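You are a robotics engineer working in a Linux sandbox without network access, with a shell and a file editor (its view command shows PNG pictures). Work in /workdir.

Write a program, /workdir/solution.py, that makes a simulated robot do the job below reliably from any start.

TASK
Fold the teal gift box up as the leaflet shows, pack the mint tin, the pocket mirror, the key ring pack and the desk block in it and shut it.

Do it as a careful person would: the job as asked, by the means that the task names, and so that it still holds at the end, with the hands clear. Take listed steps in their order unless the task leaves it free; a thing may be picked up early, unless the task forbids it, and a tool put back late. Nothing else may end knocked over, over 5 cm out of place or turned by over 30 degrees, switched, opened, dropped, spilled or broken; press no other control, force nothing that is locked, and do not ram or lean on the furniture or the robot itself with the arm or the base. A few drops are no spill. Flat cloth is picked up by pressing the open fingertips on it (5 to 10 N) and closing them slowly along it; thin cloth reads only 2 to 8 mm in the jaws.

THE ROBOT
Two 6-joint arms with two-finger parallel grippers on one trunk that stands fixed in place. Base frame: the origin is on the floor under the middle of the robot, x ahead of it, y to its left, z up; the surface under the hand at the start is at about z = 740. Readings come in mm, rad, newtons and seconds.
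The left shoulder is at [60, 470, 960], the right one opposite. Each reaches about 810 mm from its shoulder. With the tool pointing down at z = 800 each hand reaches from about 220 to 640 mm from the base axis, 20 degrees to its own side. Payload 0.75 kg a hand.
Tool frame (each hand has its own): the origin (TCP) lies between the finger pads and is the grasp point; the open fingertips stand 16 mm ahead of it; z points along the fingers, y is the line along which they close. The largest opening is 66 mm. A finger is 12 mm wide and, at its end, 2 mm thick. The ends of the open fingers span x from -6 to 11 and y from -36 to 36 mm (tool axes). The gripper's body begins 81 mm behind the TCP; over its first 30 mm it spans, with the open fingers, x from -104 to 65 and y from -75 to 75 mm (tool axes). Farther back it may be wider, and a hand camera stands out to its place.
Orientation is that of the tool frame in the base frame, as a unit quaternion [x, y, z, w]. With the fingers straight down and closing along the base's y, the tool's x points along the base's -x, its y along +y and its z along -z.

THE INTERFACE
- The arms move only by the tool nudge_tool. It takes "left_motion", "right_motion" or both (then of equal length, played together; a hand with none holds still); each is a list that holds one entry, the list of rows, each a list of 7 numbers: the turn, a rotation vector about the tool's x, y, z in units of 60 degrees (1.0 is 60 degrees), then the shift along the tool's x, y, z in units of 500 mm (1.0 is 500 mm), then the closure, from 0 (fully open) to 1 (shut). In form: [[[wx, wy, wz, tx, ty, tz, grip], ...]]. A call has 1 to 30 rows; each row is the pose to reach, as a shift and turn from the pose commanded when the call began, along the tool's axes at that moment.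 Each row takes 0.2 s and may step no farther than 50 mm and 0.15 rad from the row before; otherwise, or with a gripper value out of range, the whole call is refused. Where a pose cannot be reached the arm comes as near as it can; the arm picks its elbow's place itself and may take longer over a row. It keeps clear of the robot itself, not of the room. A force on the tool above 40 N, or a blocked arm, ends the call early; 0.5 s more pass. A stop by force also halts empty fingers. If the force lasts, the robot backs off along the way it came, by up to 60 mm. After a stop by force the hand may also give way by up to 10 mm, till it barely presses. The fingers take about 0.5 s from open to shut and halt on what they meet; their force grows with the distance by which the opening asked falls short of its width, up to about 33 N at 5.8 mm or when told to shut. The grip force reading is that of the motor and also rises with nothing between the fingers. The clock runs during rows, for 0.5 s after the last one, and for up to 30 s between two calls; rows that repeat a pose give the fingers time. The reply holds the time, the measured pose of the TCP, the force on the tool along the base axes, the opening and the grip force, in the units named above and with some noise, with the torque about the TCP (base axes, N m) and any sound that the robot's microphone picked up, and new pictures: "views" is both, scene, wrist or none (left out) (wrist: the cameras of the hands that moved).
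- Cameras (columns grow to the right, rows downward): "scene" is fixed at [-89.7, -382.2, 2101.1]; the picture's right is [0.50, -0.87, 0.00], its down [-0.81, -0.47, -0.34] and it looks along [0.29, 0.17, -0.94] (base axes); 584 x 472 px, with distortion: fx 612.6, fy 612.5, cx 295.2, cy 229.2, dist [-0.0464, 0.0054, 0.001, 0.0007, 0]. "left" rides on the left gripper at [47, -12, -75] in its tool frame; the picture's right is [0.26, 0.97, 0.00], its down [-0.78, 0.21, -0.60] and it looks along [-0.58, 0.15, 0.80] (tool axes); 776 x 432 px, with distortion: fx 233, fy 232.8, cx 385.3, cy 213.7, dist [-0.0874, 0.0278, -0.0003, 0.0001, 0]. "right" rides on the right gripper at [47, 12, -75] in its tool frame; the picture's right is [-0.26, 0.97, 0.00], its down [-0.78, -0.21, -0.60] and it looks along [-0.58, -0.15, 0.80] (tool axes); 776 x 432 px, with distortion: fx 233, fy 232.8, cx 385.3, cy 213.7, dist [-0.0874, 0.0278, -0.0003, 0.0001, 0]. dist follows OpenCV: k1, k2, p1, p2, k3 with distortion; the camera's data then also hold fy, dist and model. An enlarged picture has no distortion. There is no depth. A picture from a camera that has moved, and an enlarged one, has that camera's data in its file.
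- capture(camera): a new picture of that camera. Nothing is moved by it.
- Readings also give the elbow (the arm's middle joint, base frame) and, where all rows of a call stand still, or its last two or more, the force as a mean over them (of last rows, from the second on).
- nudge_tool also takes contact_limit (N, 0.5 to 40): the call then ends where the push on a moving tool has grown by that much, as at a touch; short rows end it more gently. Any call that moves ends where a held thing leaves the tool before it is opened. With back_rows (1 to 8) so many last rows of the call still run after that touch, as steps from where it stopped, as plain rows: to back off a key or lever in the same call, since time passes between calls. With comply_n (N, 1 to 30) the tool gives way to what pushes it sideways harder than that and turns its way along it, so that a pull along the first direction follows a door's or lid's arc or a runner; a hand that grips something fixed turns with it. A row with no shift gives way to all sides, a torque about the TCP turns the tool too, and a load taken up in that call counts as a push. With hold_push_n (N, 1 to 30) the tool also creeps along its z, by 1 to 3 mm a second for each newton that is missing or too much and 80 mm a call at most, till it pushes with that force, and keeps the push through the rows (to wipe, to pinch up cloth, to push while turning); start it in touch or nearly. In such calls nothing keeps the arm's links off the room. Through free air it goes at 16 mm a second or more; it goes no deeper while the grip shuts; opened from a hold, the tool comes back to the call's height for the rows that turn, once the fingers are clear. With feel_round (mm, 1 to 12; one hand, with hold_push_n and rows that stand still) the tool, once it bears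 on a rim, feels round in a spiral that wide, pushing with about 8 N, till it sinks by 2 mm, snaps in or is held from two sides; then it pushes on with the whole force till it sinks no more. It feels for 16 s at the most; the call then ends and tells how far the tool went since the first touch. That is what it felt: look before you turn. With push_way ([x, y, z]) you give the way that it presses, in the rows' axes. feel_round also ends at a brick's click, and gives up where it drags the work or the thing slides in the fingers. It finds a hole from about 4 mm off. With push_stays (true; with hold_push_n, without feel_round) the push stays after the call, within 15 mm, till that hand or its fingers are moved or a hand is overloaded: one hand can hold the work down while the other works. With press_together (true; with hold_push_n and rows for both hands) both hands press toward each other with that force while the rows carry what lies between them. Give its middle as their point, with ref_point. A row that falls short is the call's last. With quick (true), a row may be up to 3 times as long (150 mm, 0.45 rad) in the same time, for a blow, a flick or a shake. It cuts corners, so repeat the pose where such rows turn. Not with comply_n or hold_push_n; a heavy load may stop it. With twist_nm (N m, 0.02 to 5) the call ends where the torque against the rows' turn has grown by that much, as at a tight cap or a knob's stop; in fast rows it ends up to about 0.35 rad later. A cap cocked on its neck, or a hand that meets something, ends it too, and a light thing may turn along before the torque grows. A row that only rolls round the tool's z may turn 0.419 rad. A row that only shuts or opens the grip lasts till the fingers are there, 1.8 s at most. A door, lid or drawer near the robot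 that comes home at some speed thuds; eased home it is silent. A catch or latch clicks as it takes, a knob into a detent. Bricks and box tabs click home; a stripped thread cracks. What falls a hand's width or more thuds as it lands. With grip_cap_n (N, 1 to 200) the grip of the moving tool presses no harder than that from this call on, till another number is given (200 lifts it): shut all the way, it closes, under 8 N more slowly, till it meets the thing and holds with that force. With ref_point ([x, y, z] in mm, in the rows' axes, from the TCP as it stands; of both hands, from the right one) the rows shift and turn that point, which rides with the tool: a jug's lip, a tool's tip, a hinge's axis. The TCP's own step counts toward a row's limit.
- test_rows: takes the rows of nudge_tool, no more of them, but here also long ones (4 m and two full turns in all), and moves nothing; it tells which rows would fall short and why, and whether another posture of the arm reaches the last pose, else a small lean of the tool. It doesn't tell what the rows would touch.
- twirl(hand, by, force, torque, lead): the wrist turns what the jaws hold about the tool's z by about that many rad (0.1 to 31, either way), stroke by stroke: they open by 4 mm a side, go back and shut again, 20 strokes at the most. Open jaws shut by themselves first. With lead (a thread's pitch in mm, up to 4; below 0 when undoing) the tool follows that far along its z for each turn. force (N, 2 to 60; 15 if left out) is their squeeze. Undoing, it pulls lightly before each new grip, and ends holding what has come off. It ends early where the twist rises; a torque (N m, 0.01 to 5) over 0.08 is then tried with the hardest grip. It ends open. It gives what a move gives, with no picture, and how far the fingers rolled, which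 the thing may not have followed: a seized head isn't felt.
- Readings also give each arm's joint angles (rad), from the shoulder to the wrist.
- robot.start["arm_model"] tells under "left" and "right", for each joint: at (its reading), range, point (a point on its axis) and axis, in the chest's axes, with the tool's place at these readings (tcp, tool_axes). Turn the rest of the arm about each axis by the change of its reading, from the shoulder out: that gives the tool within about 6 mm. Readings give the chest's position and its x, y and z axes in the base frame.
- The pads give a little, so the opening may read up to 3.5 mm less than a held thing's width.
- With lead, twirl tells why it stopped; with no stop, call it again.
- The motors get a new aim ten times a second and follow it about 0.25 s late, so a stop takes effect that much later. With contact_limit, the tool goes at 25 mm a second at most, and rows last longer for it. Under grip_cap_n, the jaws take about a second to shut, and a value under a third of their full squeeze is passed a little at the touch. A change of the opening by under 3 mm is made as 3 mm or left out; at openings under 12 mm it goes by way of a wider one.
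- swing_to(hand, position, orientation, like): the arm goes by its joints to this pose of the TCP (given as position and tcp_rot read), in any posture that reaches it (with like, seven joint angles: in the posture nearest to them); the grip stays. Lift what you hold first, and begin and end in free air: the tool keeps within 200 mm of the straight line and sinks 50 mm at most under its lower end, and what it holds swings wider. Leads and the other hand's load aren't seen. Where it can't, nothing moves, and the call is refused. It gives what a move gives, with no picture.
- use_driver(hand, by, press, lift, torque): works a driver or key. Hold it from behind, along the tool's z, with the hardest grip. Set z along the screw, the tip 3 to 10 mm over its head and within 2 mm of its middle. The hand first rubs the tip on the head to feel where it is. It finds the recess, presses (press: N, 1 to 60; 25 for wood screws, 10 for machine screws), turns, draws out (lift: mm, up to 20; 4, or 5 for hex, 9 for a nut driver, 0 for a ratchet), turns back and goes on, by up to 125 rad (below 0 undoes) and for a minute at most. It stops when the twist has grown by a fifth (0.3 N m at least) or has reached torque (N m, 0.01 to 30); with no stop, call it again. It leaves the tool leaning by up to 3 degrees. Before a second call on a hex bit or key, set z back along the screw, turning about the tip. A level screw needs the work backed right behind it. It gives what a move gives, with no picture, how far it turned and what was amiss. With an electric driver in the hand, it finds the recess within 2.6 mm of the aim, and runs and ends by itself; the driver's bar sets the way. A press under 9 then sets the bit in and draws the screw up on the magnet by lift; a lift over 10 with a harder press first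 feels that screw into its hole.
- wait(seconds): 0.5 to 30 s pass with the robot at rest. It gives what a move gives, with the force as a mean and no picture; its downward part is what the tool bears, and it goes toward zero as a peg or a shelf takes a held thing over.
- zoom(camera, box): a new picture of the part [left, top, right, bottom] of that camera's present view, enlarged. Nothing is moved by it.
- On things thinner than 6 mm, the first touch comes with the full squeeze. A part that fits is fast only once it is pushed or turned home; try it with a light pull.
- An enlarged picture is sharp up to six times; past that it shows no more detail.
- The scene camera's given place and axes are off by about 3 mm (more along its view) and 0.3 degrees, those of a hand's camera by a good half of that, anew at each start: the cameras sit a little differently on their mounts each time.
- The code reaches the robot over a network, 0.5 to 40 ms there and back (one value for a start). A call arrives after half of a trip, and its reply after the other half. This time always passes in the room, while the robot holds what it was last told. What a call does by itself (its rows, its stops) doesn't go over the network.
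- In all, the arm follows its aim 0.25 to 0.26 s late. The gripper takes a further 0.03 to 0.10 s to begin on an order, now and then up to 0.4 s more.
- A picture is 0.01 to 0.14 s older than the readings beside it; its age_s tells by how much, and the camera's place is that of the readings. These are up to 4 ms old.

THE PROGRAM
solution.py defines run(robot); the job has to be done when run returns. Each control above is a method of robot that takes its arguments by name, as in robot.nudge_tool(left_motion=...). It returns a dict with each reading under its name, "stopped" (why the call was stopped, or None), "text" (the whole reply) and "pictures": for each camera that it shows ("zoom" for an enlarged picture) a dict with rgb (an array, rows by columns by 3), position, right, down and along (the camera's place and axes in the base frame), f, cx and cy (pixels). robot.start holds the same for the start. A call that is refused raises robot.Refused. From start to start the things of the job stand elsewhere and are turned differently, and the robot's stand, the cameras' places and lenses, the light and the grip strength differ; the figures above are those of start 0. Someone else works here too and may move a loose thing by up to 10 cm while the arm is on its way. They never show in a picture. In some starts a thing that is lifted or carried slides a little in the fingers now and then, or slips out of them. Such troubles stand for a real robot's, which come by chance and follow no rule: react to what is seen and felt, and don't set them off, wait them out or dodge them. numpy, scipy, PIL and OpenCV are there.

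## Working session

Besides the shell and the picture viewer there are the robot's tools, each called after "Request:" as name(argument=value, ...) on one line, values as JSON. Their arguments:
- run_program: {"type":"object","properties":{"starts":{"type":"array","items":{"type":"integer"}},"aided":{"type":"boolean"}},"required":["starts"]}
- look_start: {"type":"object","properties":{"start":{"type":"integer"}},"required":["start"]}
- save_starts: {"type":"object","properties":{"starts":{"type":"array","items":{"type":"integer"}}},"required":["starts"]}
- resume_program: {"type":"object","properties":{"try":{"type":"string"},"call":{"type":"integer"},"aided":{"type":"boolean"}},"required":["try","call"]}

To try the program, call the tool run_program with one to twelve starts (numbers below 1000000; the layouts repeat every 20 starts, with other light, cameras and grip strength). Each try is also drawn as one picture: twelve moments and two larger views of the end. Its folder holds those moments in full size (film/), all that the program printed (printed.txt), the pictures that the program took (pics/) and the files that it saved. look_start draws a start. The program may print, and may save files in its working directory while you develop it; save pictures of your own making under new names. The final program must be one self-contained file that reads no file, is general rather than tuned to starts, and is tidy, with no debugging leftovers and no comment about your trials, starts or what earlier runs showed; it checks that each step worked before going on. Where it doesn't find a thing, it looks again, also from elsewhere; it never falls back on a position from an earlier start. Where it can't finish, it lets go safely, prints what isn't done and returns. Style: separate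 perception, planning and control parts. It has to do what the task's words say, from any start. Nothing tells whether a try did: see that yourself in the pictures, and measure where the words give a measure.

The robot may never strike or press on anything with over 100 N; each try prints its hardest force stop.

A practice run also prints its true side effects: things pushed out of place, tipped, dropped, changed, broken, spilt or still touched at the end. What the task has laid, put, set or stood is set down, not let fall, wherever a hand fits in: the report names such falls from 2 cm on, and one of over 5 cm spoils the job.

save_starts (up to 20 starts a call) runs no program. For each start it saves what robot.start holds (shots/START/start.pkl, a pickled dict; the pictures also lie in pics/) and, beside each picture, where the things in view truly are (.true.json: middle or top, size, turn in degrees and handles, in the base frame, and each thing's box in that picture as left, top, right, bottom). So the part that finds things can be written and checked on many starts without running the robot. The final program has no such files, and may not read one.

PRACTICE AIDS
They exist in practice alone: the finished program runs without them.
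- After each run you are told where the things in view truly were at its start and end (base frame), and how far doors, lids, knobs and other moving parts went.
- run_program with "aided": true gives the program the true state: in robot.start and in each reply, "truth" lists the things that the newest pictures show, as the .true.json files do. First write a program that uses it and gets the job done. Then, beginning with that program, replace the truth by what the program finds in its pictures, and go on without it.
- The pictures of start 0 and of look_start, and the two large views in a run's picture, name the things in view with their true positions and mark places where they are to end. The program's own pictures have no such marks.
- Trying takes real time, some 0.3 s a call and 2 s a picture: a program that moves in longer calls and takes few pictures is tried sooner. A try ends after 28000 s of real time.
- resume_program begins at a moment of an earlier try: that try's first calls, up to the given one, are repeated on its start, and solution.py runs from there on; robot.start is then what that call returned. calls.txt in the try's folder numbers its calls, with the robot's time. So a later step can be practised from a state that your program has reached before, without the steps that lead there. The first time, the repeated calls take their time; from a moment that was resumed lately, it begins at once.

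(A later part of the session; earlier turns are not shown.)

```bash
cd /workdir && cat src/40_planning.py
```

```text
# ============================================================================
# Planning
#
# A plan is a list of steps. Each gives the tool's true pose, the opening to
# ask for, and the force and torque that the tool is to put on the work.
# ============================================================================

MAX_OPENING = 66.0
FINGERTIP = 16.0
TRAVEL_HEIGHT = 130.0
SHOULDERS = {'left': np.array([60.0, 470.0, 960.0]), 'right': np.array([60.0, -470.0, 960.0])}

Step = namedtuple('Step', 'tool opening wrench rows', defaults=(None, np.zeros(6), 1))


def tool_axes(closing, toward=X, lean=0.0):
    """Fingers down and closing along one direction, then the hand leant toward another."""
    closing = unit([closing[0], closing[1], 0])
    upright = np.stack([np.cross(UP, closing), closing, -UP], 1)
    return turn(np.cross(UP, toward), lean) @ upright


def fingertip(point, rotation, opening=None, push=(0, 0, 0), aside=0.0, rows=1):
    """The step that puts a fingertip, so far aside of the tool's axis, at a point."""
    lever = rotation @ [0, aside, FINGERTIP]
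    wrench = np.r_[push, np.cross(lever, push) / 1000]
    return Step(pose(point - lever, rotation), opening, wrench, rows)


def reaching_axes(side, *points):
    """The natural orientation for pressing at these points, leant as the reach needs."""
    spans = [(point - SHOULDERS[side]) * [1, 1, 0] for point in points]
    span = max(spans, key=norm)
    lean = math.degrees(math.asin(np.clip((norm(span) - 565) / 216, 0, 0.65)))
    return tool_axes(np.cross(UP, span), -span, lean)


def parking_pose(side):
    sign = 1 if side == 'left' else -1
    return pose([300, sign * 330, TABLE + 240], tool_axes(turn(UP, -sign * 30) @ Y))


class Slide:
    """Steps that press a spot of the box and slide it from one pose to another."""
    PRESS = 9.0

    def __init__(self, side, start, goal, spot):
        self.path = [apply(blend(start, goal, share), [*spot, CARD]) for share in (0, 0.3, 0.6, 1)]
        self.rotation = reaching_axes(side, *self.path)
        self.down = -self.PRESS * UP
        self.pull = self.down + 0.4 * self.PRESS * unit(self.path[-1] - self.path[0] + 1e-6)
        self.end = self.path[-1]

    def above(self):
        return fingertip(self.path[0] + 75 * UP, self.rotation, 0)

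    def touch(self):
        return [fingertip(self.path[0] + 4 * UP, self.rotation),
                fingertip(self.path[0], self.rotation, push=self.down, rows=3)]

    def draw(self):
        return [fingertip(point, self.rotation, push=self.pull) for point in self.path + [self.end]]

    def make_up(self, moved):
        """Aim past the end by as much as the hand has trailed."""
        self.end = self.end + (self.path[-1] - self.path[0] - moved) * [1, 1, 0]

    def finish(self):
        return [fingertip(self.end, self.rotation, push=self.pull, rows=3),
                fingertip(self.end + 8 * UP, self.rotation, rows=2),
                fingertip(self.end + 75 * UP, self.rotation)]


class FlapStroke:
    """Steps that fold a flap up from the table with one hand.

    The inner fingertip pins the card just inside the crease and the outer
    finger takes the flap's edge. The hand then rolls about the inner tip.
    """
    LEVEL, INSET, PRESS = -2.5, 5.0, 33.0

    def __init__(self, box, names, along, sign):
        crease, self.outward = box.crease(names[0])
        self.origin = crease + CARD / 2 * UP + along * np.cross(UP, self.outward)
        self.sign = sign
        self.angle = sum(box.angles[name] for name in names)
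        last = PANELS[names[-1]]
        edge = apply(box.panel_frames()[names[-1]], last.crease + last.width * last.outward)
        self.reach = max((edge - crease) @ self.outward, 0.0)
        self.span = self.reach + self.INSET - 1
        self.deep = last.width
        self.wide = min(self.span + 9, MAX_OPENING)
        self.press = self.PRESS

    def step(self, inset, roll, width, opening=None, height=0.0, press=0.0, rows=1):
        rotation = tool_axes(self.sign * self.outward, -self.outward, roll)
        point = self.origin - (inset + 1) * self.outward + height * UP
        push = -press * (UP + 0.06 * self.outward)
        return fingertip(point, rotation, opening, push, -self.sign * (width / 2 + 1), rows)

    def above(self, height, rows=1):
        return self.step(self.INSET, self.LEVEL, self.wide, self.wide, height, rows=rows)

    def take_edge(self):
        return [self.step(self.INSET, self.LEVEL, self.wide, press=8, rows=2),
                self.step(self.INSET, self.LEVEL, self.wide, press=self.PRESS, rows=3),
                self.step(self.INSET, self.LEVEL, self.span, max(self.span - 14, 0), press=self.PRESS),
                self.step(self.INSET, self.LEVEL, self.span, press=self.PRESS, rows=4)]

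    def lift(self, start, end, per_row):
        return [self.step(self.INSET, roll, self.span, press=self.press)
                for roll in np.linspace(start, end, math.ceil((end - start) / per_row) + 1)[1:]]

    def let_down(self, roll):
        """Roll back until the crease no longer pushes, then let go."""
        held = self.angle + roll + 5
        slack = max(roll - held + springback(held), 3)
        return [self.step(self.INSET, slack, self.span, press=12, rows=5),
                self.step(self.INSET, slack, self.span, height=4, rows=2),
                self.step(self.INSET + 3, slack, self.wide, self.wide, height=6, rows=2),
                self.step(self.INSET + 3, 0, self.wide, height=75, rows=4)]

    def pinch(self, press):
        return [self.step(self.INSET, self.LEVEL, self.wide, press=press, rows=3),
                self.step(2, 0, CARD, 0, press=press, rows=6),
                self.step(2, 0, CARD, 0, press=press, rows=3)]

    def roll_over(self, roll):
        """With the flap pinched, roll clear of the table, so that the card follows freely."""
        return [self.step(2, 0, CARD, height=1.5, rows=4)] + [
            self.step(2, part, CARD, height=1.5)
            for part in np.linspace(0, roll, math.ceil(roll / 3) + 1)[1:]]

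    def roll_back(self, start, end):
        steps = [self.step(2, roll, CARD, height=1.5)
                 for roll in np.linspace(start, end, math.ceil((start - end) / 3.5) + 1)[1:]]
        return steps + [self.step(2, end, CARD, height=4, rows=2),
                        self.step(14, end, 30, 30, height=6, rows=3),
                        self.step(14, 0, 30, height=70, rows=4)]

    def astride(self, height, press=0.0, rows=1):
        return self.step(self.deep, 2, MAX_OPENING, MAX_OPENING, height, press, rows)

    def leaning(self, angle, press, rows):
        """With the inner tip far inside the crease, the outer finger holds the flap at an angle."""
        roll = float(np.clip(angle - 84, 2, 44))
        radius = self.deep if angle - roll < 90 else (self.deep * sin(roll) + 1) / sin(angle - roll)
        width = min(self.deep * cos(roll) + radius * cos(angle - roll) + 0.5, MAX_OPENING)
        return self.step(self.deep, roll, width, width, press=press, rows=rows)

    def fold_over(self, angle):
        return ([self.astride(5), self.astride(0, 30, rows=4)]
                + [self.leaning(part, 30, 2 if part < 125 else 4)
                   for part in np.linspace(self.angle, angle, 11)])

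    def come_back(self, angle):
        steps = [self.leaning(part, np.interp(part, [95, angle], [12, 24]), 2)
                 for part in np.linspace(angle, 85, 8)]
        return ([step._replace(opening=min(step.opening + 8, MAX_OPENING)) for step in steps]
                + [self.astride(0, 10, rows=2), self.astride(5, rows=2), self.astride(75)])


class Carry:
    """Steps that take a standing wall by its faces and slide the box to a pose."""

    def __init__(self, box, name, goal, sign):
        crease, outward = box.crease(name)
        rotation = tool_axes(sign * outward, outward, 90 - box.angles[name])
        self.grasp = fingertip(crease - 20 * rotation[:, 2], rotation).tool
        self.path = [blend(box.frame, goal, share) @ inv(box.frame) @ self.grasp
                     for share in (0.25, 0.5, 0.75, 1)]

    @staticmethod
    def over(tool):
        return shifted(tool, -55 * tool[:3, 2])

    def take(self):
        return [Step(self.grasp), Step(self.grasp, 0, rows=3), Step(self.grasp, rows=2)]

    def draw(self):
        return [Step(tool) for tool in self.path] + [Step(self.path[-1], rows=2)]

    def leave(self):
        return [Step(self.path[-1], 34, rows=3), Step(self.over(self.path[-1]))]


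class EarStroke:
    """Steps that swing an ear inward with one hand.

    The inner fingertip pins the box where the ear is to end, and the outer
    finger closes toward it along an arc about the ear's crease. The hand leans
    more and more away from the side wall on the way.
    """
    PRESS = 24.0

    def __init__(self, box, name, sign):
        self.hinge, self.along = box.crease(name)
        self.inward = -box.crease(PANELS[name].parent)[1]
        self.sign = sign
        angle = box.angles[name]
        self.start = angle - (27 if angle < 66 else 22)
        self.end, *self.leans = (104, 0, 0) if angle < 35 else (139, 0, 18) if angle < 66 else (150, 12, 30)
        self.radius = min(31.5 / sin((self.end + 4 - self.start) / 2), 42)
        self.pin = self.on_arc(self.end + 4, self.radius + 3)

    def on_arc(self, angle, radius):
        point = self.hinge + radius * (cos(angle) * self.along + sin(angle) * self.inward)
        return np.array([point[0], point[1], TABLE + CARD])

    def step(self, angle, height=0.0, press=0.0, rows=1):
        share = (angle - self.start) / (self.end - self.start)
        outer = self.on_arc(angle, self.radius + 6 * share - 3)
        outward, width = unit(outer - self.pin), min(norm(outer - self.pin), MAX_OPENING)
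        away = unit(((outer + self.pin) / 2 - self.hinge) * [1, 1, 0])
        lean = np.interp(share, [0, 0.8], self.leans)
        rotation = turn(np.cross(UP, away), lean) @ tool_axes(self.sign * outward, -outward, 3)
        return fingertip(self.pin + (height + 6 * sin(lean)) * UP, rotation, width, -press * UP,
                         -self.sign * (width / 2 + 1), rows)

    def sweep(self, start, end, press):
        count = math.ceil(abs(end - start) / 10)
        return [self.step(angle, 0, press) for angle in np.linspace(start, end, count + 1)[1:]]

    def swing_in(self):
        return ([self.step(self.start, 5), self.step(self.start, 0, self.PRESS, rows=3)]
                + self.sweep(self.start, self.end - 7, self.PRESS))

    def swing_back(self):
        free = max(springback(self.end) - 20, self.start)
        return (self.sweep(self.end - 7, free, self.PRESS)
                + [self.step(free, 5, rows=2), self.step(free, 70)])


class EarPush:
    """Steps that push an ear far in with the closed fingers, while the other hand holds the box."""
    RADIUS, HEIGHT, END = 44.0, 24.0, 155.0

    def __init__(self, box, name, sign):
        self.hinge, self.along = box.crease(name)
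        self.inward = -box.crease(PANELS[name].parent)[1]
        behind = unit((self.along + self.inward) * [1, 1, 0])
        self.rotation = tool_axes(sign * behind, behind, 21)
        self.start = box.angles[name] - 30

    def step(self, angle, height=0.0, force=0.0, rows=1):
        point = self.hinge + self.RADIUS * (cos(angle) * self.along + sin(angle) * self.inward)
        point[2] = TABLE + self.HEIGHT + height
        push = force * (cos(angle) * self.inward - sin(angle) * self.along)
        return fingertip(point, self.rotation, 0, push, rows=rows)

    def push(self):
        return [self.step(self.start, rows=3)] + [
            self.step(angle, force=np.interp(angle, [80, self.END], [0, 3]), rows=2)
            for angle in np.linspace(self.start, self.END, 7)[1:]]

    def leave(self):
        return [self.step(angle, rows=2) for angle in (130, 105, 80)] + [self.step(75, 70)]


class Press:
    """Steps that press down on a point with the closed fingers."""

    def __init__(self, point, rotation, force):
        self.point, self.rotation, self.force = point, rotation, force

    def above(self, height=85, rows=1):
        return fingertip(self.point + height * UP, self.rotation, 0, rows=rows)

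    def press(self, brace=np.zeros(3), rows=1):
        return fingertip(self.point, self.rotation, push=brace - self.force * UP, rows=rows)

    def take(self):
        return [self.above(4), self.press(rows=5)]

    def leave(self):
        return [self.above(4, rows=4), self.above()]


def hold_from_behind(box):
    back = box.direction(Y)
    return Press(box.point(30, 45, CARD + 2.5), tool_axes(np.cross(back, UP), back, 25), 26)


def hold_from_front(box):
    point = box.point(15, -35, CARD + 2)
    toward = (SHOULDERS['left'] - point) * [1, 1, 0]
    return Press(point, tool_axes(box.direction(-Y), toward, 23), 26)


def press_ridge(box, force):
    rotation = tool_axes(box.direction([1, 0.5, 0]), box.direction([-0.55, 1, 0]), 21)
    return Press(box.point(-83, -95, 56 - force / 12), rotation, force)


class FrontWall:
    """Steps that raise the front wall and roll the inner wall over the ears.

    The outer finger holds the front wall and the inner fingertip guides the
    inner wall. Their places are given as (out from the crease, up from the table).
    """
    LEAN, GRIP = 38.0, 38.0

    def __init__(self, box, along=0.0):
        crease, self.outward = box.crease('front wall')
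        self.origin = crease - CARD / 2 * UP + along * box.direction(X)
        self.rest = box.angles['front wall']

    def step(self, outer, lean, width, push=(0, 0), opening=None, rows=1):
        rotation = tool_axes(self.outward, self.outward, lean)
        point = self.origin + outer[0] * self.outward + outer[1] * UP
        return fingertip(point, rotation, width if opening is None else opening,
                         push[0] * self.outward + push[1] * UP, width / 2, rows)

    def under(self, angle, rows=1):
        """The outer fingertip under the wall at this angle, with the push that it takes."""
        force = 0.13 * max(angle - max(self.rest, springback(angle)), 0)
        return self.step((self.GRIP * cos(angle) + 1.5, self.GRIP * sin(angle) + 1), self.LEAN,
                         MAX_OPENING, (-force * sin(angle), force * cos(angle)), rows=rows)

    def entry(self, distance):
        """The outer fingertip just outside the wall, drawn back along the tool."""
        start = (66, 1) if self.rest < 20 else (52 * cos(self.rest - 15), 52 * sin(self.rest - 15))
        return self.step((start[0] + distance * sin(self.LEAN), start[1] + distance * cos(self.LEAN)),
                         self.LEAN, MAX_OPENING)

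    def scoop(self):
        if self.rest >= 20:
            return [self.under(self.rest, rows=3)]
        return [self.step((68, 1), self.LEAN, MAX_OPENING, (0, -4), rows=2),
                self.step((50, 1), self.LEAN, MAX_OPENING, (-3, -2), rows=4),
                self.step((45, 6), self.LEAN, MAX_OPENING, (-3, 2), rows=3)]

    def raise_wall(self):
        angles = (20, 35, 50, 65, 77, 86)
        return [self.under(angle, rows=4) for angle in angles if angle > self.rest]

    def lower_wall(self):
        self.rest = springback(86)
        return [self.under(angle, rows=2) for angle in (75, 60, 45)] + [self.entry(0), self.entry(70)]

    def bend_in(self):
        """The inner finger lays the inner wall level while the outer one slides down the front wall."""
        return [self.step((3, 38), 42, 60, (-4, 0), rows=3), self.step((3, 20), 42, 58, (-6, -5), rows=6),
                self.step((2, 20), 42, 57, (-9, 0), rows=2)]

    def roll_over(self):
        """Close on both walls equally far from their ridge, so that neither fingertip has to slide."""
        steps, outer = [], np.array([1.5, 20])
        for spread in (80, 68, 56, 44, 32, 20):
            top = np.interp(spread, [20, 90], [30, 12])
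            hinge = np.array([-6.4 * sin(top), 51.6 + 6.4 * cos(top)])
            span = outer - hinge + [37 * sin(spread) + 1.4 * cos(spread), 37 * cos(spread) - 1.4 * sin(spread)]
            steps.append(self.step(outer, -heading(span), norm(span), (-9, 0), rows=4))
        return steps

    def squeeze(self, height, press=0.0):
        return [self.step((1.5, height), 0, 9.4, (0, -press), 0, rows=4)] * 2

    def leave(self):
        """Open so wide that the walls are free even if they spring apart."""
        return [self.step((1.5, 16), 0, 9.4, opening=0, rows=4),
                self.step((36, 24), 0, MAX_OPENING, rows=5), self.overhead()]

    def overhead(self):
        return self.step((36, 110), 0, MAX_OPENING)

    def backstop(self, distance=0.0, away=0.0):
        """The closed fingers stand before the finished wall, so that the box cannot slide."""
        outer = 4 + away + distance * sin(self.LEAN), 40 + distance * cos(self.LEAN)
        return self.step(outer, self.LEAN, 0)

    def tucking(self, *places):
        return [self.step(place, 42, 0, rows=3) for place in places]

    def tuck(self):
        """The closed fingers reach over the wall and push the lid's flap in."""
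        return self.tucking((14, 42), (11, 78), (-5, 78), (-15, 77), (-15, 77))

    def guide_down(self):
        return self.tucking((-12, 69), (-9.5, 63))

    def back_to_wall(self):
        return self.tucking((14, 70), (14, 42), (4, 40))


class LidLift:
    """Steps that take the lid by its flap and crease it and the back wall a little."""

    def __init__(self, box, sign):
        self.box = box
        self.flap = Carry(box, 'lid flap', box.frame, sign)
        self.held = inv(box.panel_frames()['lid flap']) @ self.flap.grasp

    def at(self, total):
        frames = self.box.panel_frames(**{'back wall': 0.44 * total, 'lid': 0.56 * total})
        return Step(frames['lid flap'] @ self.held, rows=2)

    def up(self):
        return [self.at(total) for total in (3, 8, 15, 22, 30, 37, 44, 50, 56)
                if total > self.box.lid_angle]

    def down(self):
        steps = [self.at(total) for total in (48, 40, 32, 25)]
        return steps + [Step(steps[-1].tool, 40, rows=3), Step(self.flap.over(steps[-1].tool))]


class LidSweep:
    """Steps that push the lid up and over with one fingertip behind it.

    The fingertip keeps to one place on the lid, so that the back wall leads.
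    Angles are those of the lid to the table; tables give, for some of them, the
    back wall's share and the hand's lean.
    """

    def __init__(self, box, sign, along, walls, leans):
        self.box, self.sign, self.along = box, sign, along
        self.back, self.first = box.direction(Y), box.lid_angle
        self.leans = np.transpose(leans)
        self.walls = np.transpose([(self.first, box.angles['back wall'])]
                                  + [pair for pair in walls if pair[0] > self.first + 8])

    def at(self, total, off=0.0, force=None, rows=1):
        wall, lean = np.interp(total, *self.walls), np.interp(total, *self.leans)
        panel = PANELS['lid']
        frame = self.box.panel_frames(**{'back wall': wall, 'lid': total - wall})['lid']
        edge = apply(frame, panel.crease + panel.width * Y - CARD / 2 * UP)
        slope = max(total, 111 - lean)
        normal = cos(slope) * UP - sin(slope) * self.back
        down = -cos(slope) * self.back - sin(slope) * UP
        point = edge + (panel.width - self.along) * down - (off + 2) * normal
        point[2] = max(point[2], TABLE + 5)
        if force is None:
            force = np.interp(total, [self.first, max(150, self.first + 1)], [0, 300 / self.along])
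        return fingertip(point, tool_axes(self.sign * self.back, self.back, lean), 0,
                         force * normal, rows=rows)

    def entry(self, total):
        """Clear of the lid's edge, from where the fingers slide in behind it."""
        tool = self.at(total, 22).tool
        return Step(shifted(tool, (self.along - 225) * tool[:3, 2]), 0)

    def enter(self):
        return [self.at(self.first, 22), self.at(self.first, 8, rows=2)]

    def sweep(self, start, end, off=0.0, stride=4.0):
        count = max(math.ceil(abs(end - start) / stride), 1)
        return [self.at(total, off) for total in np.linspace(start, end, count + 1)[1:]]

    def reached(self, tool):
        """The lid's angle when the hand is at this pose."""
        return min(np.arange(self.first, 181), key=lambda total: gap(self.at(total).tool, tool)[0])


def raising_sweep(box, sign):
    return LidSweep(box, sign, 160, [(115, 64)], [(40, 45), (100, 33)])


def shutting_sweep(box, sign):
    return LidSweep(box, sign, 120, [(115, 78), (132, 91), (180, 91)],
                    [(45, 58), (115, 36), (150, 30), (180, 20)])


class Transfer:
    """Steps that take an item across its narrow way and set it down in its slot in the box.

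    The hand leans toward the box's front for the reach, with its camera on the low side.
    """
    HOVER = 78.0

    def __init__(self, box, name, sight, spin, lean):
        self.item, self.lean = ITEMS[name], lean
        self.source = pose([sight.x, sight.y, ITEM_BOTTOM], turn(UP, sight.yaw + spin))
        self.slot = pose(box.point(*self.item.slot), box.frame[:3, :3] @ turn(UP, 180))

    def step(self, frame, height=0.0, opening=None, rows=1):
        across, along = frame[:3, 0], frame[:3, 1]
        point = frame[:3, 3] - 7 * sin(self.lean) * along + (3 + 7 * sin(self.lean) + height) * UP
        return fingertip(point, tool_axes(across, along, self.lean), opening, rows=rows)

    def hover(self):
        return self.step(self.source, self.HOVER, MAX_OPENING)

    def descend(self):
        return [self.step(self.source, 26, rows=2), self.step(self.source, 26)]

    def take(self):
        return [self.step(self.source, rows=4), self.step(self.source), self.step(self.source, 0, 0),
                self.step(self.source, rows=6)]

    def lift(self):
        return [self.step(self.source, 68, rows=5)]

    def over_slot(self):
        return self.step(self.slot, 68)

    def lower(self):
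        return [self.step(self.slot, 24, rows=3), self.step(self.slot, 24)]

    def set_down(self):
        return [self.step(self.slot, 5, rows=2), self.step(self.slot, -1, rows=3)]

    def leave(self):
        opening = min(self.item.width + 9, MAX_OPENING)
        return [self.step(self.slot, 0, opening), self.step(self.slot, rows=3),
                self.step(self.slot, self.HOVER, rows=5)]


def calibration_poses(side, box):
    """Poses from which a hand's camera sees the flat blank in different ways."""
    sign = 1 if side == 'right' else -1
    middle = min(box.frame[1, 3], -60) if side == 'right' else max(box.frame[1, 3] + 110, -20)
    return [pose([x, middle - sign * aside, TABLE + height],
                 tool_axes(turn(UP, sign * yaw) @ Y, turn(UP, sign * toward) @ -X, lean))
            for x, aside, height, lean, toward, yaw in (
                (330, 0, 150, 0, 0, 0), (300, 120, 130, 0, 0, 60), (400, 40, 120, 30, 90, 90),
                (320, 110, 220, 15, 180, 20), (390, -10, 100, 25, 60, 10), (300, 0, 110, 25, 90, 50))]


def survey_poses(wide):
    """Poses from which the left camera looks over the table's left half."""
    places = [(330, 150, 0), (440, 160, 0), (400, 210, -70)]
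    if wide:
        places += [(470, 280, 0), (360, 290, 0), (340, 20, 0), (450, 60, 0)]
    return [pose([x, y, TABLE + 190], tool_axes(turn(UP, yaw) @ Y)) for x, y, yaw in places]


def overlooking_pose(box):
    """The pose from which the left camera sees into the box over its front wall."""
    front = box.direction(-Y)
    return fingertip(box.point(0, -55, 165), tool_axes(np.cross(front, UP), front, 14)).tool
```

```bash
cd /workdir && cat src/50_control.py src/20_box.py
```

```text
# ============================================================================
# Control
# ============================================================================

class Stopped(Exception):
    """A motion could not be planned or ended before its last row."""


class Chain:
    """Kinematics of one arm, from the model that the robot reports."""
    JOINTS = [0, 1, 3, 4, 5, 6]

    def __init__(self, model, chest):
        def column(key):
            return np.array(model[key], float)[self.JOINTS]

        self.rest, self.limits = column('at'), column('range')
        self.points = column('point') + chest
        self.axes = np.array([unit(axis) for axis in column('axis')])
        tool = Rotation.from_matrix(np.array(model['tool_axes']).T).as_matrix()
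        self.tool = pose(np.array(model['tcp']) + chest, tool)

    def links(self, joints):
        """The tool's pose, and a point on each joint's axis with that axis."""
        frame, points, axes = np.eye(4), [], []
        for point, axis, angle in zip(self.points, self.axes, joints - self.rest):
            points.append(frame[:3, :3] @ point + frame[:3, 3])
            axes.append(frame[:3, :3] @ axis)
            frame = frame @ about(point, from_rotvec(axis * angle))
        return frame @ self.tool, np.array(points), np.array(axes)

    def forward(self, joints):
        return self.links(joints)[0]

    def jacobian(self, joints):
        tool, points, axes = self.links(joints)
        return tool, np.vstack([np.cross(axes, tool[:3, 3] - points).T, axes.T])

    def weight_torques(self, joints):
        tool, points, axes = self.links(joints)
        masses = ((0.8, (points[1] + points[2]) / 2, 2),
                  (0.7, (points[2] + points[4]) / 2, 3),
                  (0.9, 0.55 * points[4] + 0.45 * tool[:3, 3] - 8 * tool[:3, 0], 6))
        torques = np.zeros(6)
        for mass, centre, carriers in masses:
            moments = np.cross(centre - points, -9.81e-3 * mass * UP)
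            torques[:carriers] += (axes * moments).sum(1)[:carriers]
        return torques

    def inverse(self, goal, joints):
        """The joint angles near the given ones that reach a pose, or None."""
        scale = np.array([1, 1, 1, 200, 200, 200.0])
        for _ in range(60):
            tool, jacobian = self.jacobian(joints)
            swing = to_rotvec(goal[:3, :3] @ tool[:3, :3].T)
            error = np.r_[goal[:3, 3] - tool[:3, 3], swing] * scale
            if norm(error) < 0.05:
                return joints
            jacobian *= scale[:, None]
            change = np.linalg.solve(jacobian.T @ jacobian + 100 * np.eye(6), jacobian.T @ error)
            joints = np.clip(joints + change * min(1, 0.4 / np.abs(change).max()), *self.limits.T)
        return None

    def posture(self, goal):
        """The elbow-up joint angles that reach a pose, or None."""
        azimuth = math.radians(heading(goal[:3, 3] - self.points[0]))
        yaw = math.radians(heading(np.cross(goal[:3, 1], UP)))
        roll = np.clip((azimuth - yaw + math.pi) % math.tau - math.pi, -2.9, 2.9)
        sense = self.axes[0, 2]
        return self.inverse(goal, np.array([sense * azimuth, 0.4, 1.3, 0, 1.5, sense * roll]))


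class Hand:
    """One arm: turns wanted poses and pushes into poses to command.

    The joints are soft and have friction, so each command leads its aim by the
    friction lag, the sag under the arm's weight and the give under the push.
    """
    LAG = np.radians([0.28, 0.75, 0.45, 0.22, 0.22, 0.4])
    SAG = np.radians([0, 0.19, 0.11, 0, 0, 0])
    GIVE = np.radians([0.55, 0.2, 0.25, 0.57, 0.57, 1.0])

    def __init__(self, side, start):
        self.side = side
        self.chain = Chain(start['arm_model'][side], np.array(start['chest position']))
        self.offsets = np.zeros(6)
        self.mount = np.eye(4)
        self.read(start)
        self.opening = self.width
        self.forget_command()

    def read(self, reply):
        rotation = Rotation.from_quat(reply[self.side + '_tcp_rot']).as_matrix()
        self.reading = pose(reply[self.side + '_position'], rotation)
        coarse = np.array(reply[self.side + '_joint angles'])[Chain.JOINTS]
        fine = self.chain.inverse(self.reading, coarse)
        self.joints = coarse if fine is None else fine
        self.width = reply[self.side + '_grip_width']
        self.force = np.array(reply[self.side + '_force'])
        self.squeeze = reply[self.side + '_gripper_force']

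    def forget_command(self):
        """After a stop the robot's command is the pose that it reads."""
        self.command, self.aim = self.reading, self.joints
        self.lead, self.give, self.relief, self.bias, self.wrench = np.zeros((5, 6))

    @property
    def tool(self):
        return self.chain.forward(self.joints + self.offsets)

    @property
    def aimed_tool(self):
        return self.chain.forward(self.aim + self.offsets)

    def posture(self, goal):
        joints = self.chain.posture(goal)
        if joints is None:
            raise Stopped(f'the {self.side} hand cannot reach {goal[:3, 3].round()}')
        return joints - self.offsets

    def aim_at(self, joints, wrench):
        """Under a firm press the lead is kept from adding to the motors' downward force."""
        levers = self.chain.jacobian(joints)[1].T * [1e-3, 1e-3, 1e-3, 1, 1, 1]
        compliance = self.GIVE[:, None] * levers
        give = compliance @ wrench
        travel = joints + give - self.aim - self.give
        self.lead = np.clip(self.lead + travel / math.radians(0.15), -1, 1)
        rise = np.linalg.lstsq(compliance, self.lead * self.LAG, rcond=1e-4)[0][2]
        self.relief = -compliance[:, 2] * rise * np.interp(-wrench[2], [14, 22], [0, 1])
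        self.aim, self.give, self.wrench = joints, give, wrench
        return self.row()

    def row(self):
        sag = self.SAG * self.chain.weight_torques(self.aim)
        joints = self.aim + self.give + self.relief + self.lead * self.LAG - sag + self.bias
        return self.chain.forward(joints), self.opening

    def rows_needed(self, step, pace):
        distance, angle = gap(self.aimed_tool, step.tool)
        push = norm(step.wrench[:3] - self.wrench[:3])
        return max(step.rows, math.ceil(max(distance / pace, angle * 300 / pace, push / 8) - 1e-3))

    def rows_to(self, step, count):
        start, wrench, opening = self.aimed_tool, self.wrench, self.opening
        rows = []
        for share in np.arange(1, count + 1) / count:
            joints = self.chain.inverse(blend(start, step.tool, share), self.aim + self.offsets)
            if joints is None:
                raise Stopped(f'the {self.side} hand cannot reach {step.tool[:3, 3].round()}')
            if step.opening is not None:
                self.opening = opening + (step.opening - opening) * share
            rows.append(self.aim_at(joints - self.offsets, wrench + (step.wrench - wrench) * share))
        return rows

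    def rows_by_joints(self, goal):
        start, end = self.aim, self.posture(goal)
        distance, angle = gap(self.aimed_tool, goal)
        count = math.ceil(max(distance / 38, angle / 0.12, np.abs(end - start).max() / 0.13, 1))
        return [self.aim_at(start + (end - start) * share, np.zeros(6))
                for share in np.arange(1, count + 1) / count]

    def trim_row(self):
        """A row that takes out what the joints still miss of their aim."""
        error = self.aim - self.joints
        off = np.abs(error) > np.radians([0.1, 0.1, 0.12, 0.25, 0.25, 0.4])
        engaged = np.abs(self.lead) > 0.99
        short = engaged & (np.sign(error) == np.sign(self.lead))
        self.bias = self.bias + off * error * np.where(short, 0.8, 0.5 * engaged)
        self.lead = np.where(off & ~short, np.sign(error), self.lead)
        return self.row()


class Rig:
    """Both arms and the cameras behind the robot's interface."""

    def __init__(self, robot):
        self.robot = robot
        self.hands = {side: Hand(side, robot.start) for side in ('left', 'right')}
        self.clicks = 0

    def note(self, reply):
        self.clicks += sum(line.count('click') for line in re.findall('heard.*', reply['text']))
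        for hand in self.hands.values():
            if hand.side + '_position' in reply:
                hand.read(reply)
        return reply

    def move(self, pace=30, **plans):
        """Play lists of steps, given under 'left' and 'right', at up to pace mm a row."""
        options = {key: plans.pop(key) for key in list(plans) if key not in self.hands}
        before = {side: dict(vars(self.hands[side])) for side in plans}
        rows = {side: [] for side in plans}
        try:
            for steps in zip(*plans.values()):
                moves = [(self.hands[side], step) for side, step in zip(plans, steps)]
                count = max(hand.rows_needed(step, pace) for hand, step in moves)
                for hand, step in moves:
                    rows[hand.side] += hand.rows_to(step, count)
        except Stopped:
            for side, state in before.items():
                vars(self.hands[side]).update(state)
            raise
        self.send(rows, **options)

    def send(self, rows, loaded=False, **options):
        """Play rows. Unless loaded, go on where the robot stops because the grip has eased."""
        while any(rows.values()):
            rows = self.split_long_rows(rows)
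            motions = {}
            for side, track in rows.items():
                hand = self.hands[side]
                motions[side + '_motion'] = [[self.encode(inv(hand.command) @ tool, opening)
                                              for tool, opening in track[:30]]]
                hand.command = track[:30][-1][0]
            reply = self.note(self.robot.nudge_tool(**motions, **options))
            eased = re.search(r'row (\d+).*left the tool', reply['stopped'] or '')
            if eased and not loaded:
                for side in rows:
                    self.hands[side].command = self.hands[side].reading
                played = int(eased[1])
                rows = {side: track[played:] or track[-1:] for side, track in rows.items()}
            elif reply['stopped'] or 'out of reach' in reply['text']:
                for side in rows:
                    self.hands[side].forget_command()
                raise Stopped(reply['stopped'] or 'out of reach')
            else:
                rows = {side: track[30:] for side, track in rows.items()}

    def split_long_rows(self, rows):
        last = {side: self.hands[side].command for side in rows}
        result = {side: [] for side in rows}
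        for together in zip(*rows.values()):
            gaps = [gap(last[side], tool) for side, (tool, _) in zip(rows, together)]
            count = max(1, math.ceil(max(max(d / 49, a / 0.148) for d, a in gaps)))
            for side, (tool, opening) in zip(rows, together):
                result[side] += [(blend(last[side], tool, (i + 1) / count), opening)
                                 for i in range(count)]
                last[side] = tool
        return result

    @staticmethod
    def encode(change, opening):
        row = np.r_[to_rotvec(change[:3, :3]) / (math.pi / 3), change[:3, 3] / 500,
                    np.clip(1 - opening / MAX_OPENING, 0, 1)]
        return [float(value) for value in row]

    def travel(self, side, goal, opening=None, height=TRAVEL_HEIGHT, **options):
        """Go to a pose through free air, by way of the given height over the table."""
        hand = self.hands[side]
        rows, start = [], hand.aimed_tool
        hand.posture(goal)
        far = norm((goal - start)[:2, 3]) > 40 or gap(start, goal)[1] > 0.35
        if far and start[2, 3] < TABLE + height - 5:
            step = Step(shifted(start, UP * (TABLE + height - start[2, 3])))
            rows += hand.rows_to(step, hand.rows_needed(step, 35))
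        if opening is not None:
            hand.opening = opening
        if far and goal[2, 3] < TABLE + height - 5:
            rows += hand.rows_by_joints(shifted(goal, UP * (TABLE + height - goal[2, 3])))
        rows += hand.rows_by_joints(goal)
        self.send({side: rows + rows[-1:] * 2}, **options)
        if gap(hand.tool, goal)[0] > 8:
            self.anchor(side)

    def anchor(self, side):
        """Make the robot's command equal the one that is kept here (in free air)."""
        hand = self.hands[side]
        hand.bias = np.zeros(6)
        hand.command = hand.row()[0]
        self.note(self.robot.swing_to(
            hand=side, position=hand.command[:3, 3].tolist(),
            orientation=Rotation.from_matrix(hand.command[:3, :3]).as_quat().tolist(),
            like=np.insert(hand.aim, 2, 0).tolist()))

    def trim(self, side):
        self.send({side: [self.hands[side].trim_row()]})

    def wait(self, seconds):
        self.note(self.robot.wait(seconds=seconds))

    def hand_picture(self, side):
        """A picture from a hand's camera, and that camera's nominal pose on the tool."""
        picture = self.note(self.robot.capture(camera=side))['pictures'][side]
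        return picture, inv(self.hands[side].reading) @ camera_pose(picture)

    def scene_picture(self, window):
        reply = self.robot.zoom(camera='scene', box=[int(round(edge)) for edge in window])
        return self.note(reply)['pictures']['zoom']

# ============================================================================
# The box model
#
# Box frame: the origin is on the table under the middle of the base, +y runs
# toward the lid and +x toward the right side. Outlines are those of the flat
# blank, counter-clockwise from the crease; a fold angle is 0 when flat.
# ============================================================================

CARD = 3.0
Panel = namedtuple('Panel', 'parent crease outward width outline')


def make_panel(parent, outline):
    """A panel whose crease runs from the outline's last point to its first."""
    outline = np.array([[x, y, 0.0] for x, y in outline])
    crease = (outline[0] + outline[-1]) / 2 + UP * CARD / 2
    outward = unit(np.cross(UP, outline[0] - outline[-1]))
    width = ((outline - crease) @ outward).max()
    return Panel(parent, crease, outward, width, outline)


def make_panels():
    def mirrored(outline):
        return [(-x, y) for x, y in outline[::-1]]

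    def symmetric(half):
        return half + mirrored(half)

    panels = {'base': make_panel(None, symmetric([(96.5, -101.5), (96.5, 101.5)]))}
    for name, parent, half in (
            ('front wall', 'base', [(-97.8, -101.5), (-97.8, -151.6)]),
            ('wall top', 'front wall', [(-93.8, -151.6), (-93.8, -158)]),
            ('inner wall', 'wall top', [(-93.8, -158), (-90.7, -205.6)]),
            ('back wall', 'base', [(97.8, 101.5), (97.8, 153.2)]),
            ('lid', 'back wall', [(91.6, 153.2), (91.6, 346)]),
            ('lid flap', 'lid', [(87, 346), (75.6, 388)])):
        panels[name] = make_panel(parent, symmetric(half))
    for name, parent, outline in (
            ('side', 'base', [(96.5, -98), (146.2, -98), (146.2, 98), (96.5, 98)]),
            ('front ear', 'side', [(99.2, -98), (99.2, -157.2), (134, -157.2),
                                   (144, -136.8), (144, -98)]),
            ('back ear', 'side', [(144, 98), (144, 136.8), (134, 156.4),
                                  (99.2, 156.4), (99.2, 98)]),
            ('lid wing', 'lid', [(91.6, 159), (105, 165), (118, 178), (134, 204.8),
                                 (134, 322.8), (91.6, 339)])):
        for hand, points in (('right ', outline), ('left ', mirrored(outline))):
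            panels[hand + name] = make_panel(
                hand + parent if parent == 'side' else parent, points)
    return panels


PANELS = make_panels()
TAB = [(36, -205.5), (37.5, -208.5), (69, -208.5), (70.4, -205.5)]
SLOT = [(34.8, -96.8), (71.6, -96.8), (71.6, -92), (34.8, -92)]


class Box:
    """Where the box stands and how far each crease is folded."""

    def __init__(self, frame, angles=None):
        self.frame = frame
        self.angles = dict(angles or {name: 0.0 for name in PANELS if name != 'base'})

    @property
    def lid_angle(self):
        """The lid's angle to the table, which is 180 when it is shut."""
        return self.angles['back wall'] + self.angles['lid']

    def point(self, x, y, z=CARD):
        return apply(self.frame, [x, y, z])

    def direction(self, vector):
        return self.frame[:3, :3] @ vector

    def panel_frames(self, **folds):
        """For each panel, the motion that takes it from the flat blank to the world."""
        angles = {**self.angles, **folds}
        frames = {'base': self.frame}
        for name, panel in PANELS.items():
            if panel.parent:
                fold = turn(np.cross(panel.outward, UP), angles[name])
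                frames[name] = frames[panel.parent] @ about(panel.crease, fold)
        return frames

    def crease(self, name):
        """Middle of a crease and the way that its panel points when unfolded."""
        panel = PANELS[name]
        parent = self.panel_frames()[panel.parent]
        return apply(parent, panel.crease), parent[:3, :3] @ panel.outward

    def hinges(self):
        """Name, middle and axis of each crease."""
        frames = self.panel_frames()
        return [(name, apply(frames[name], panel.crease),
                 frames[name][:3, :3] @ np.cross(panel.outward, UP))
                for name, panel in PANELS.items() if panel.parent]


def springback(angle):
    """The angle at which a crease stays after it was held at the given one."""
    return max(0.0, 0.635 * (angle - 10))


def overfold(angle):
    """The angle at which a crease has to be held so as to stay at the given one."""
    return angle / 0.635 + 10
```

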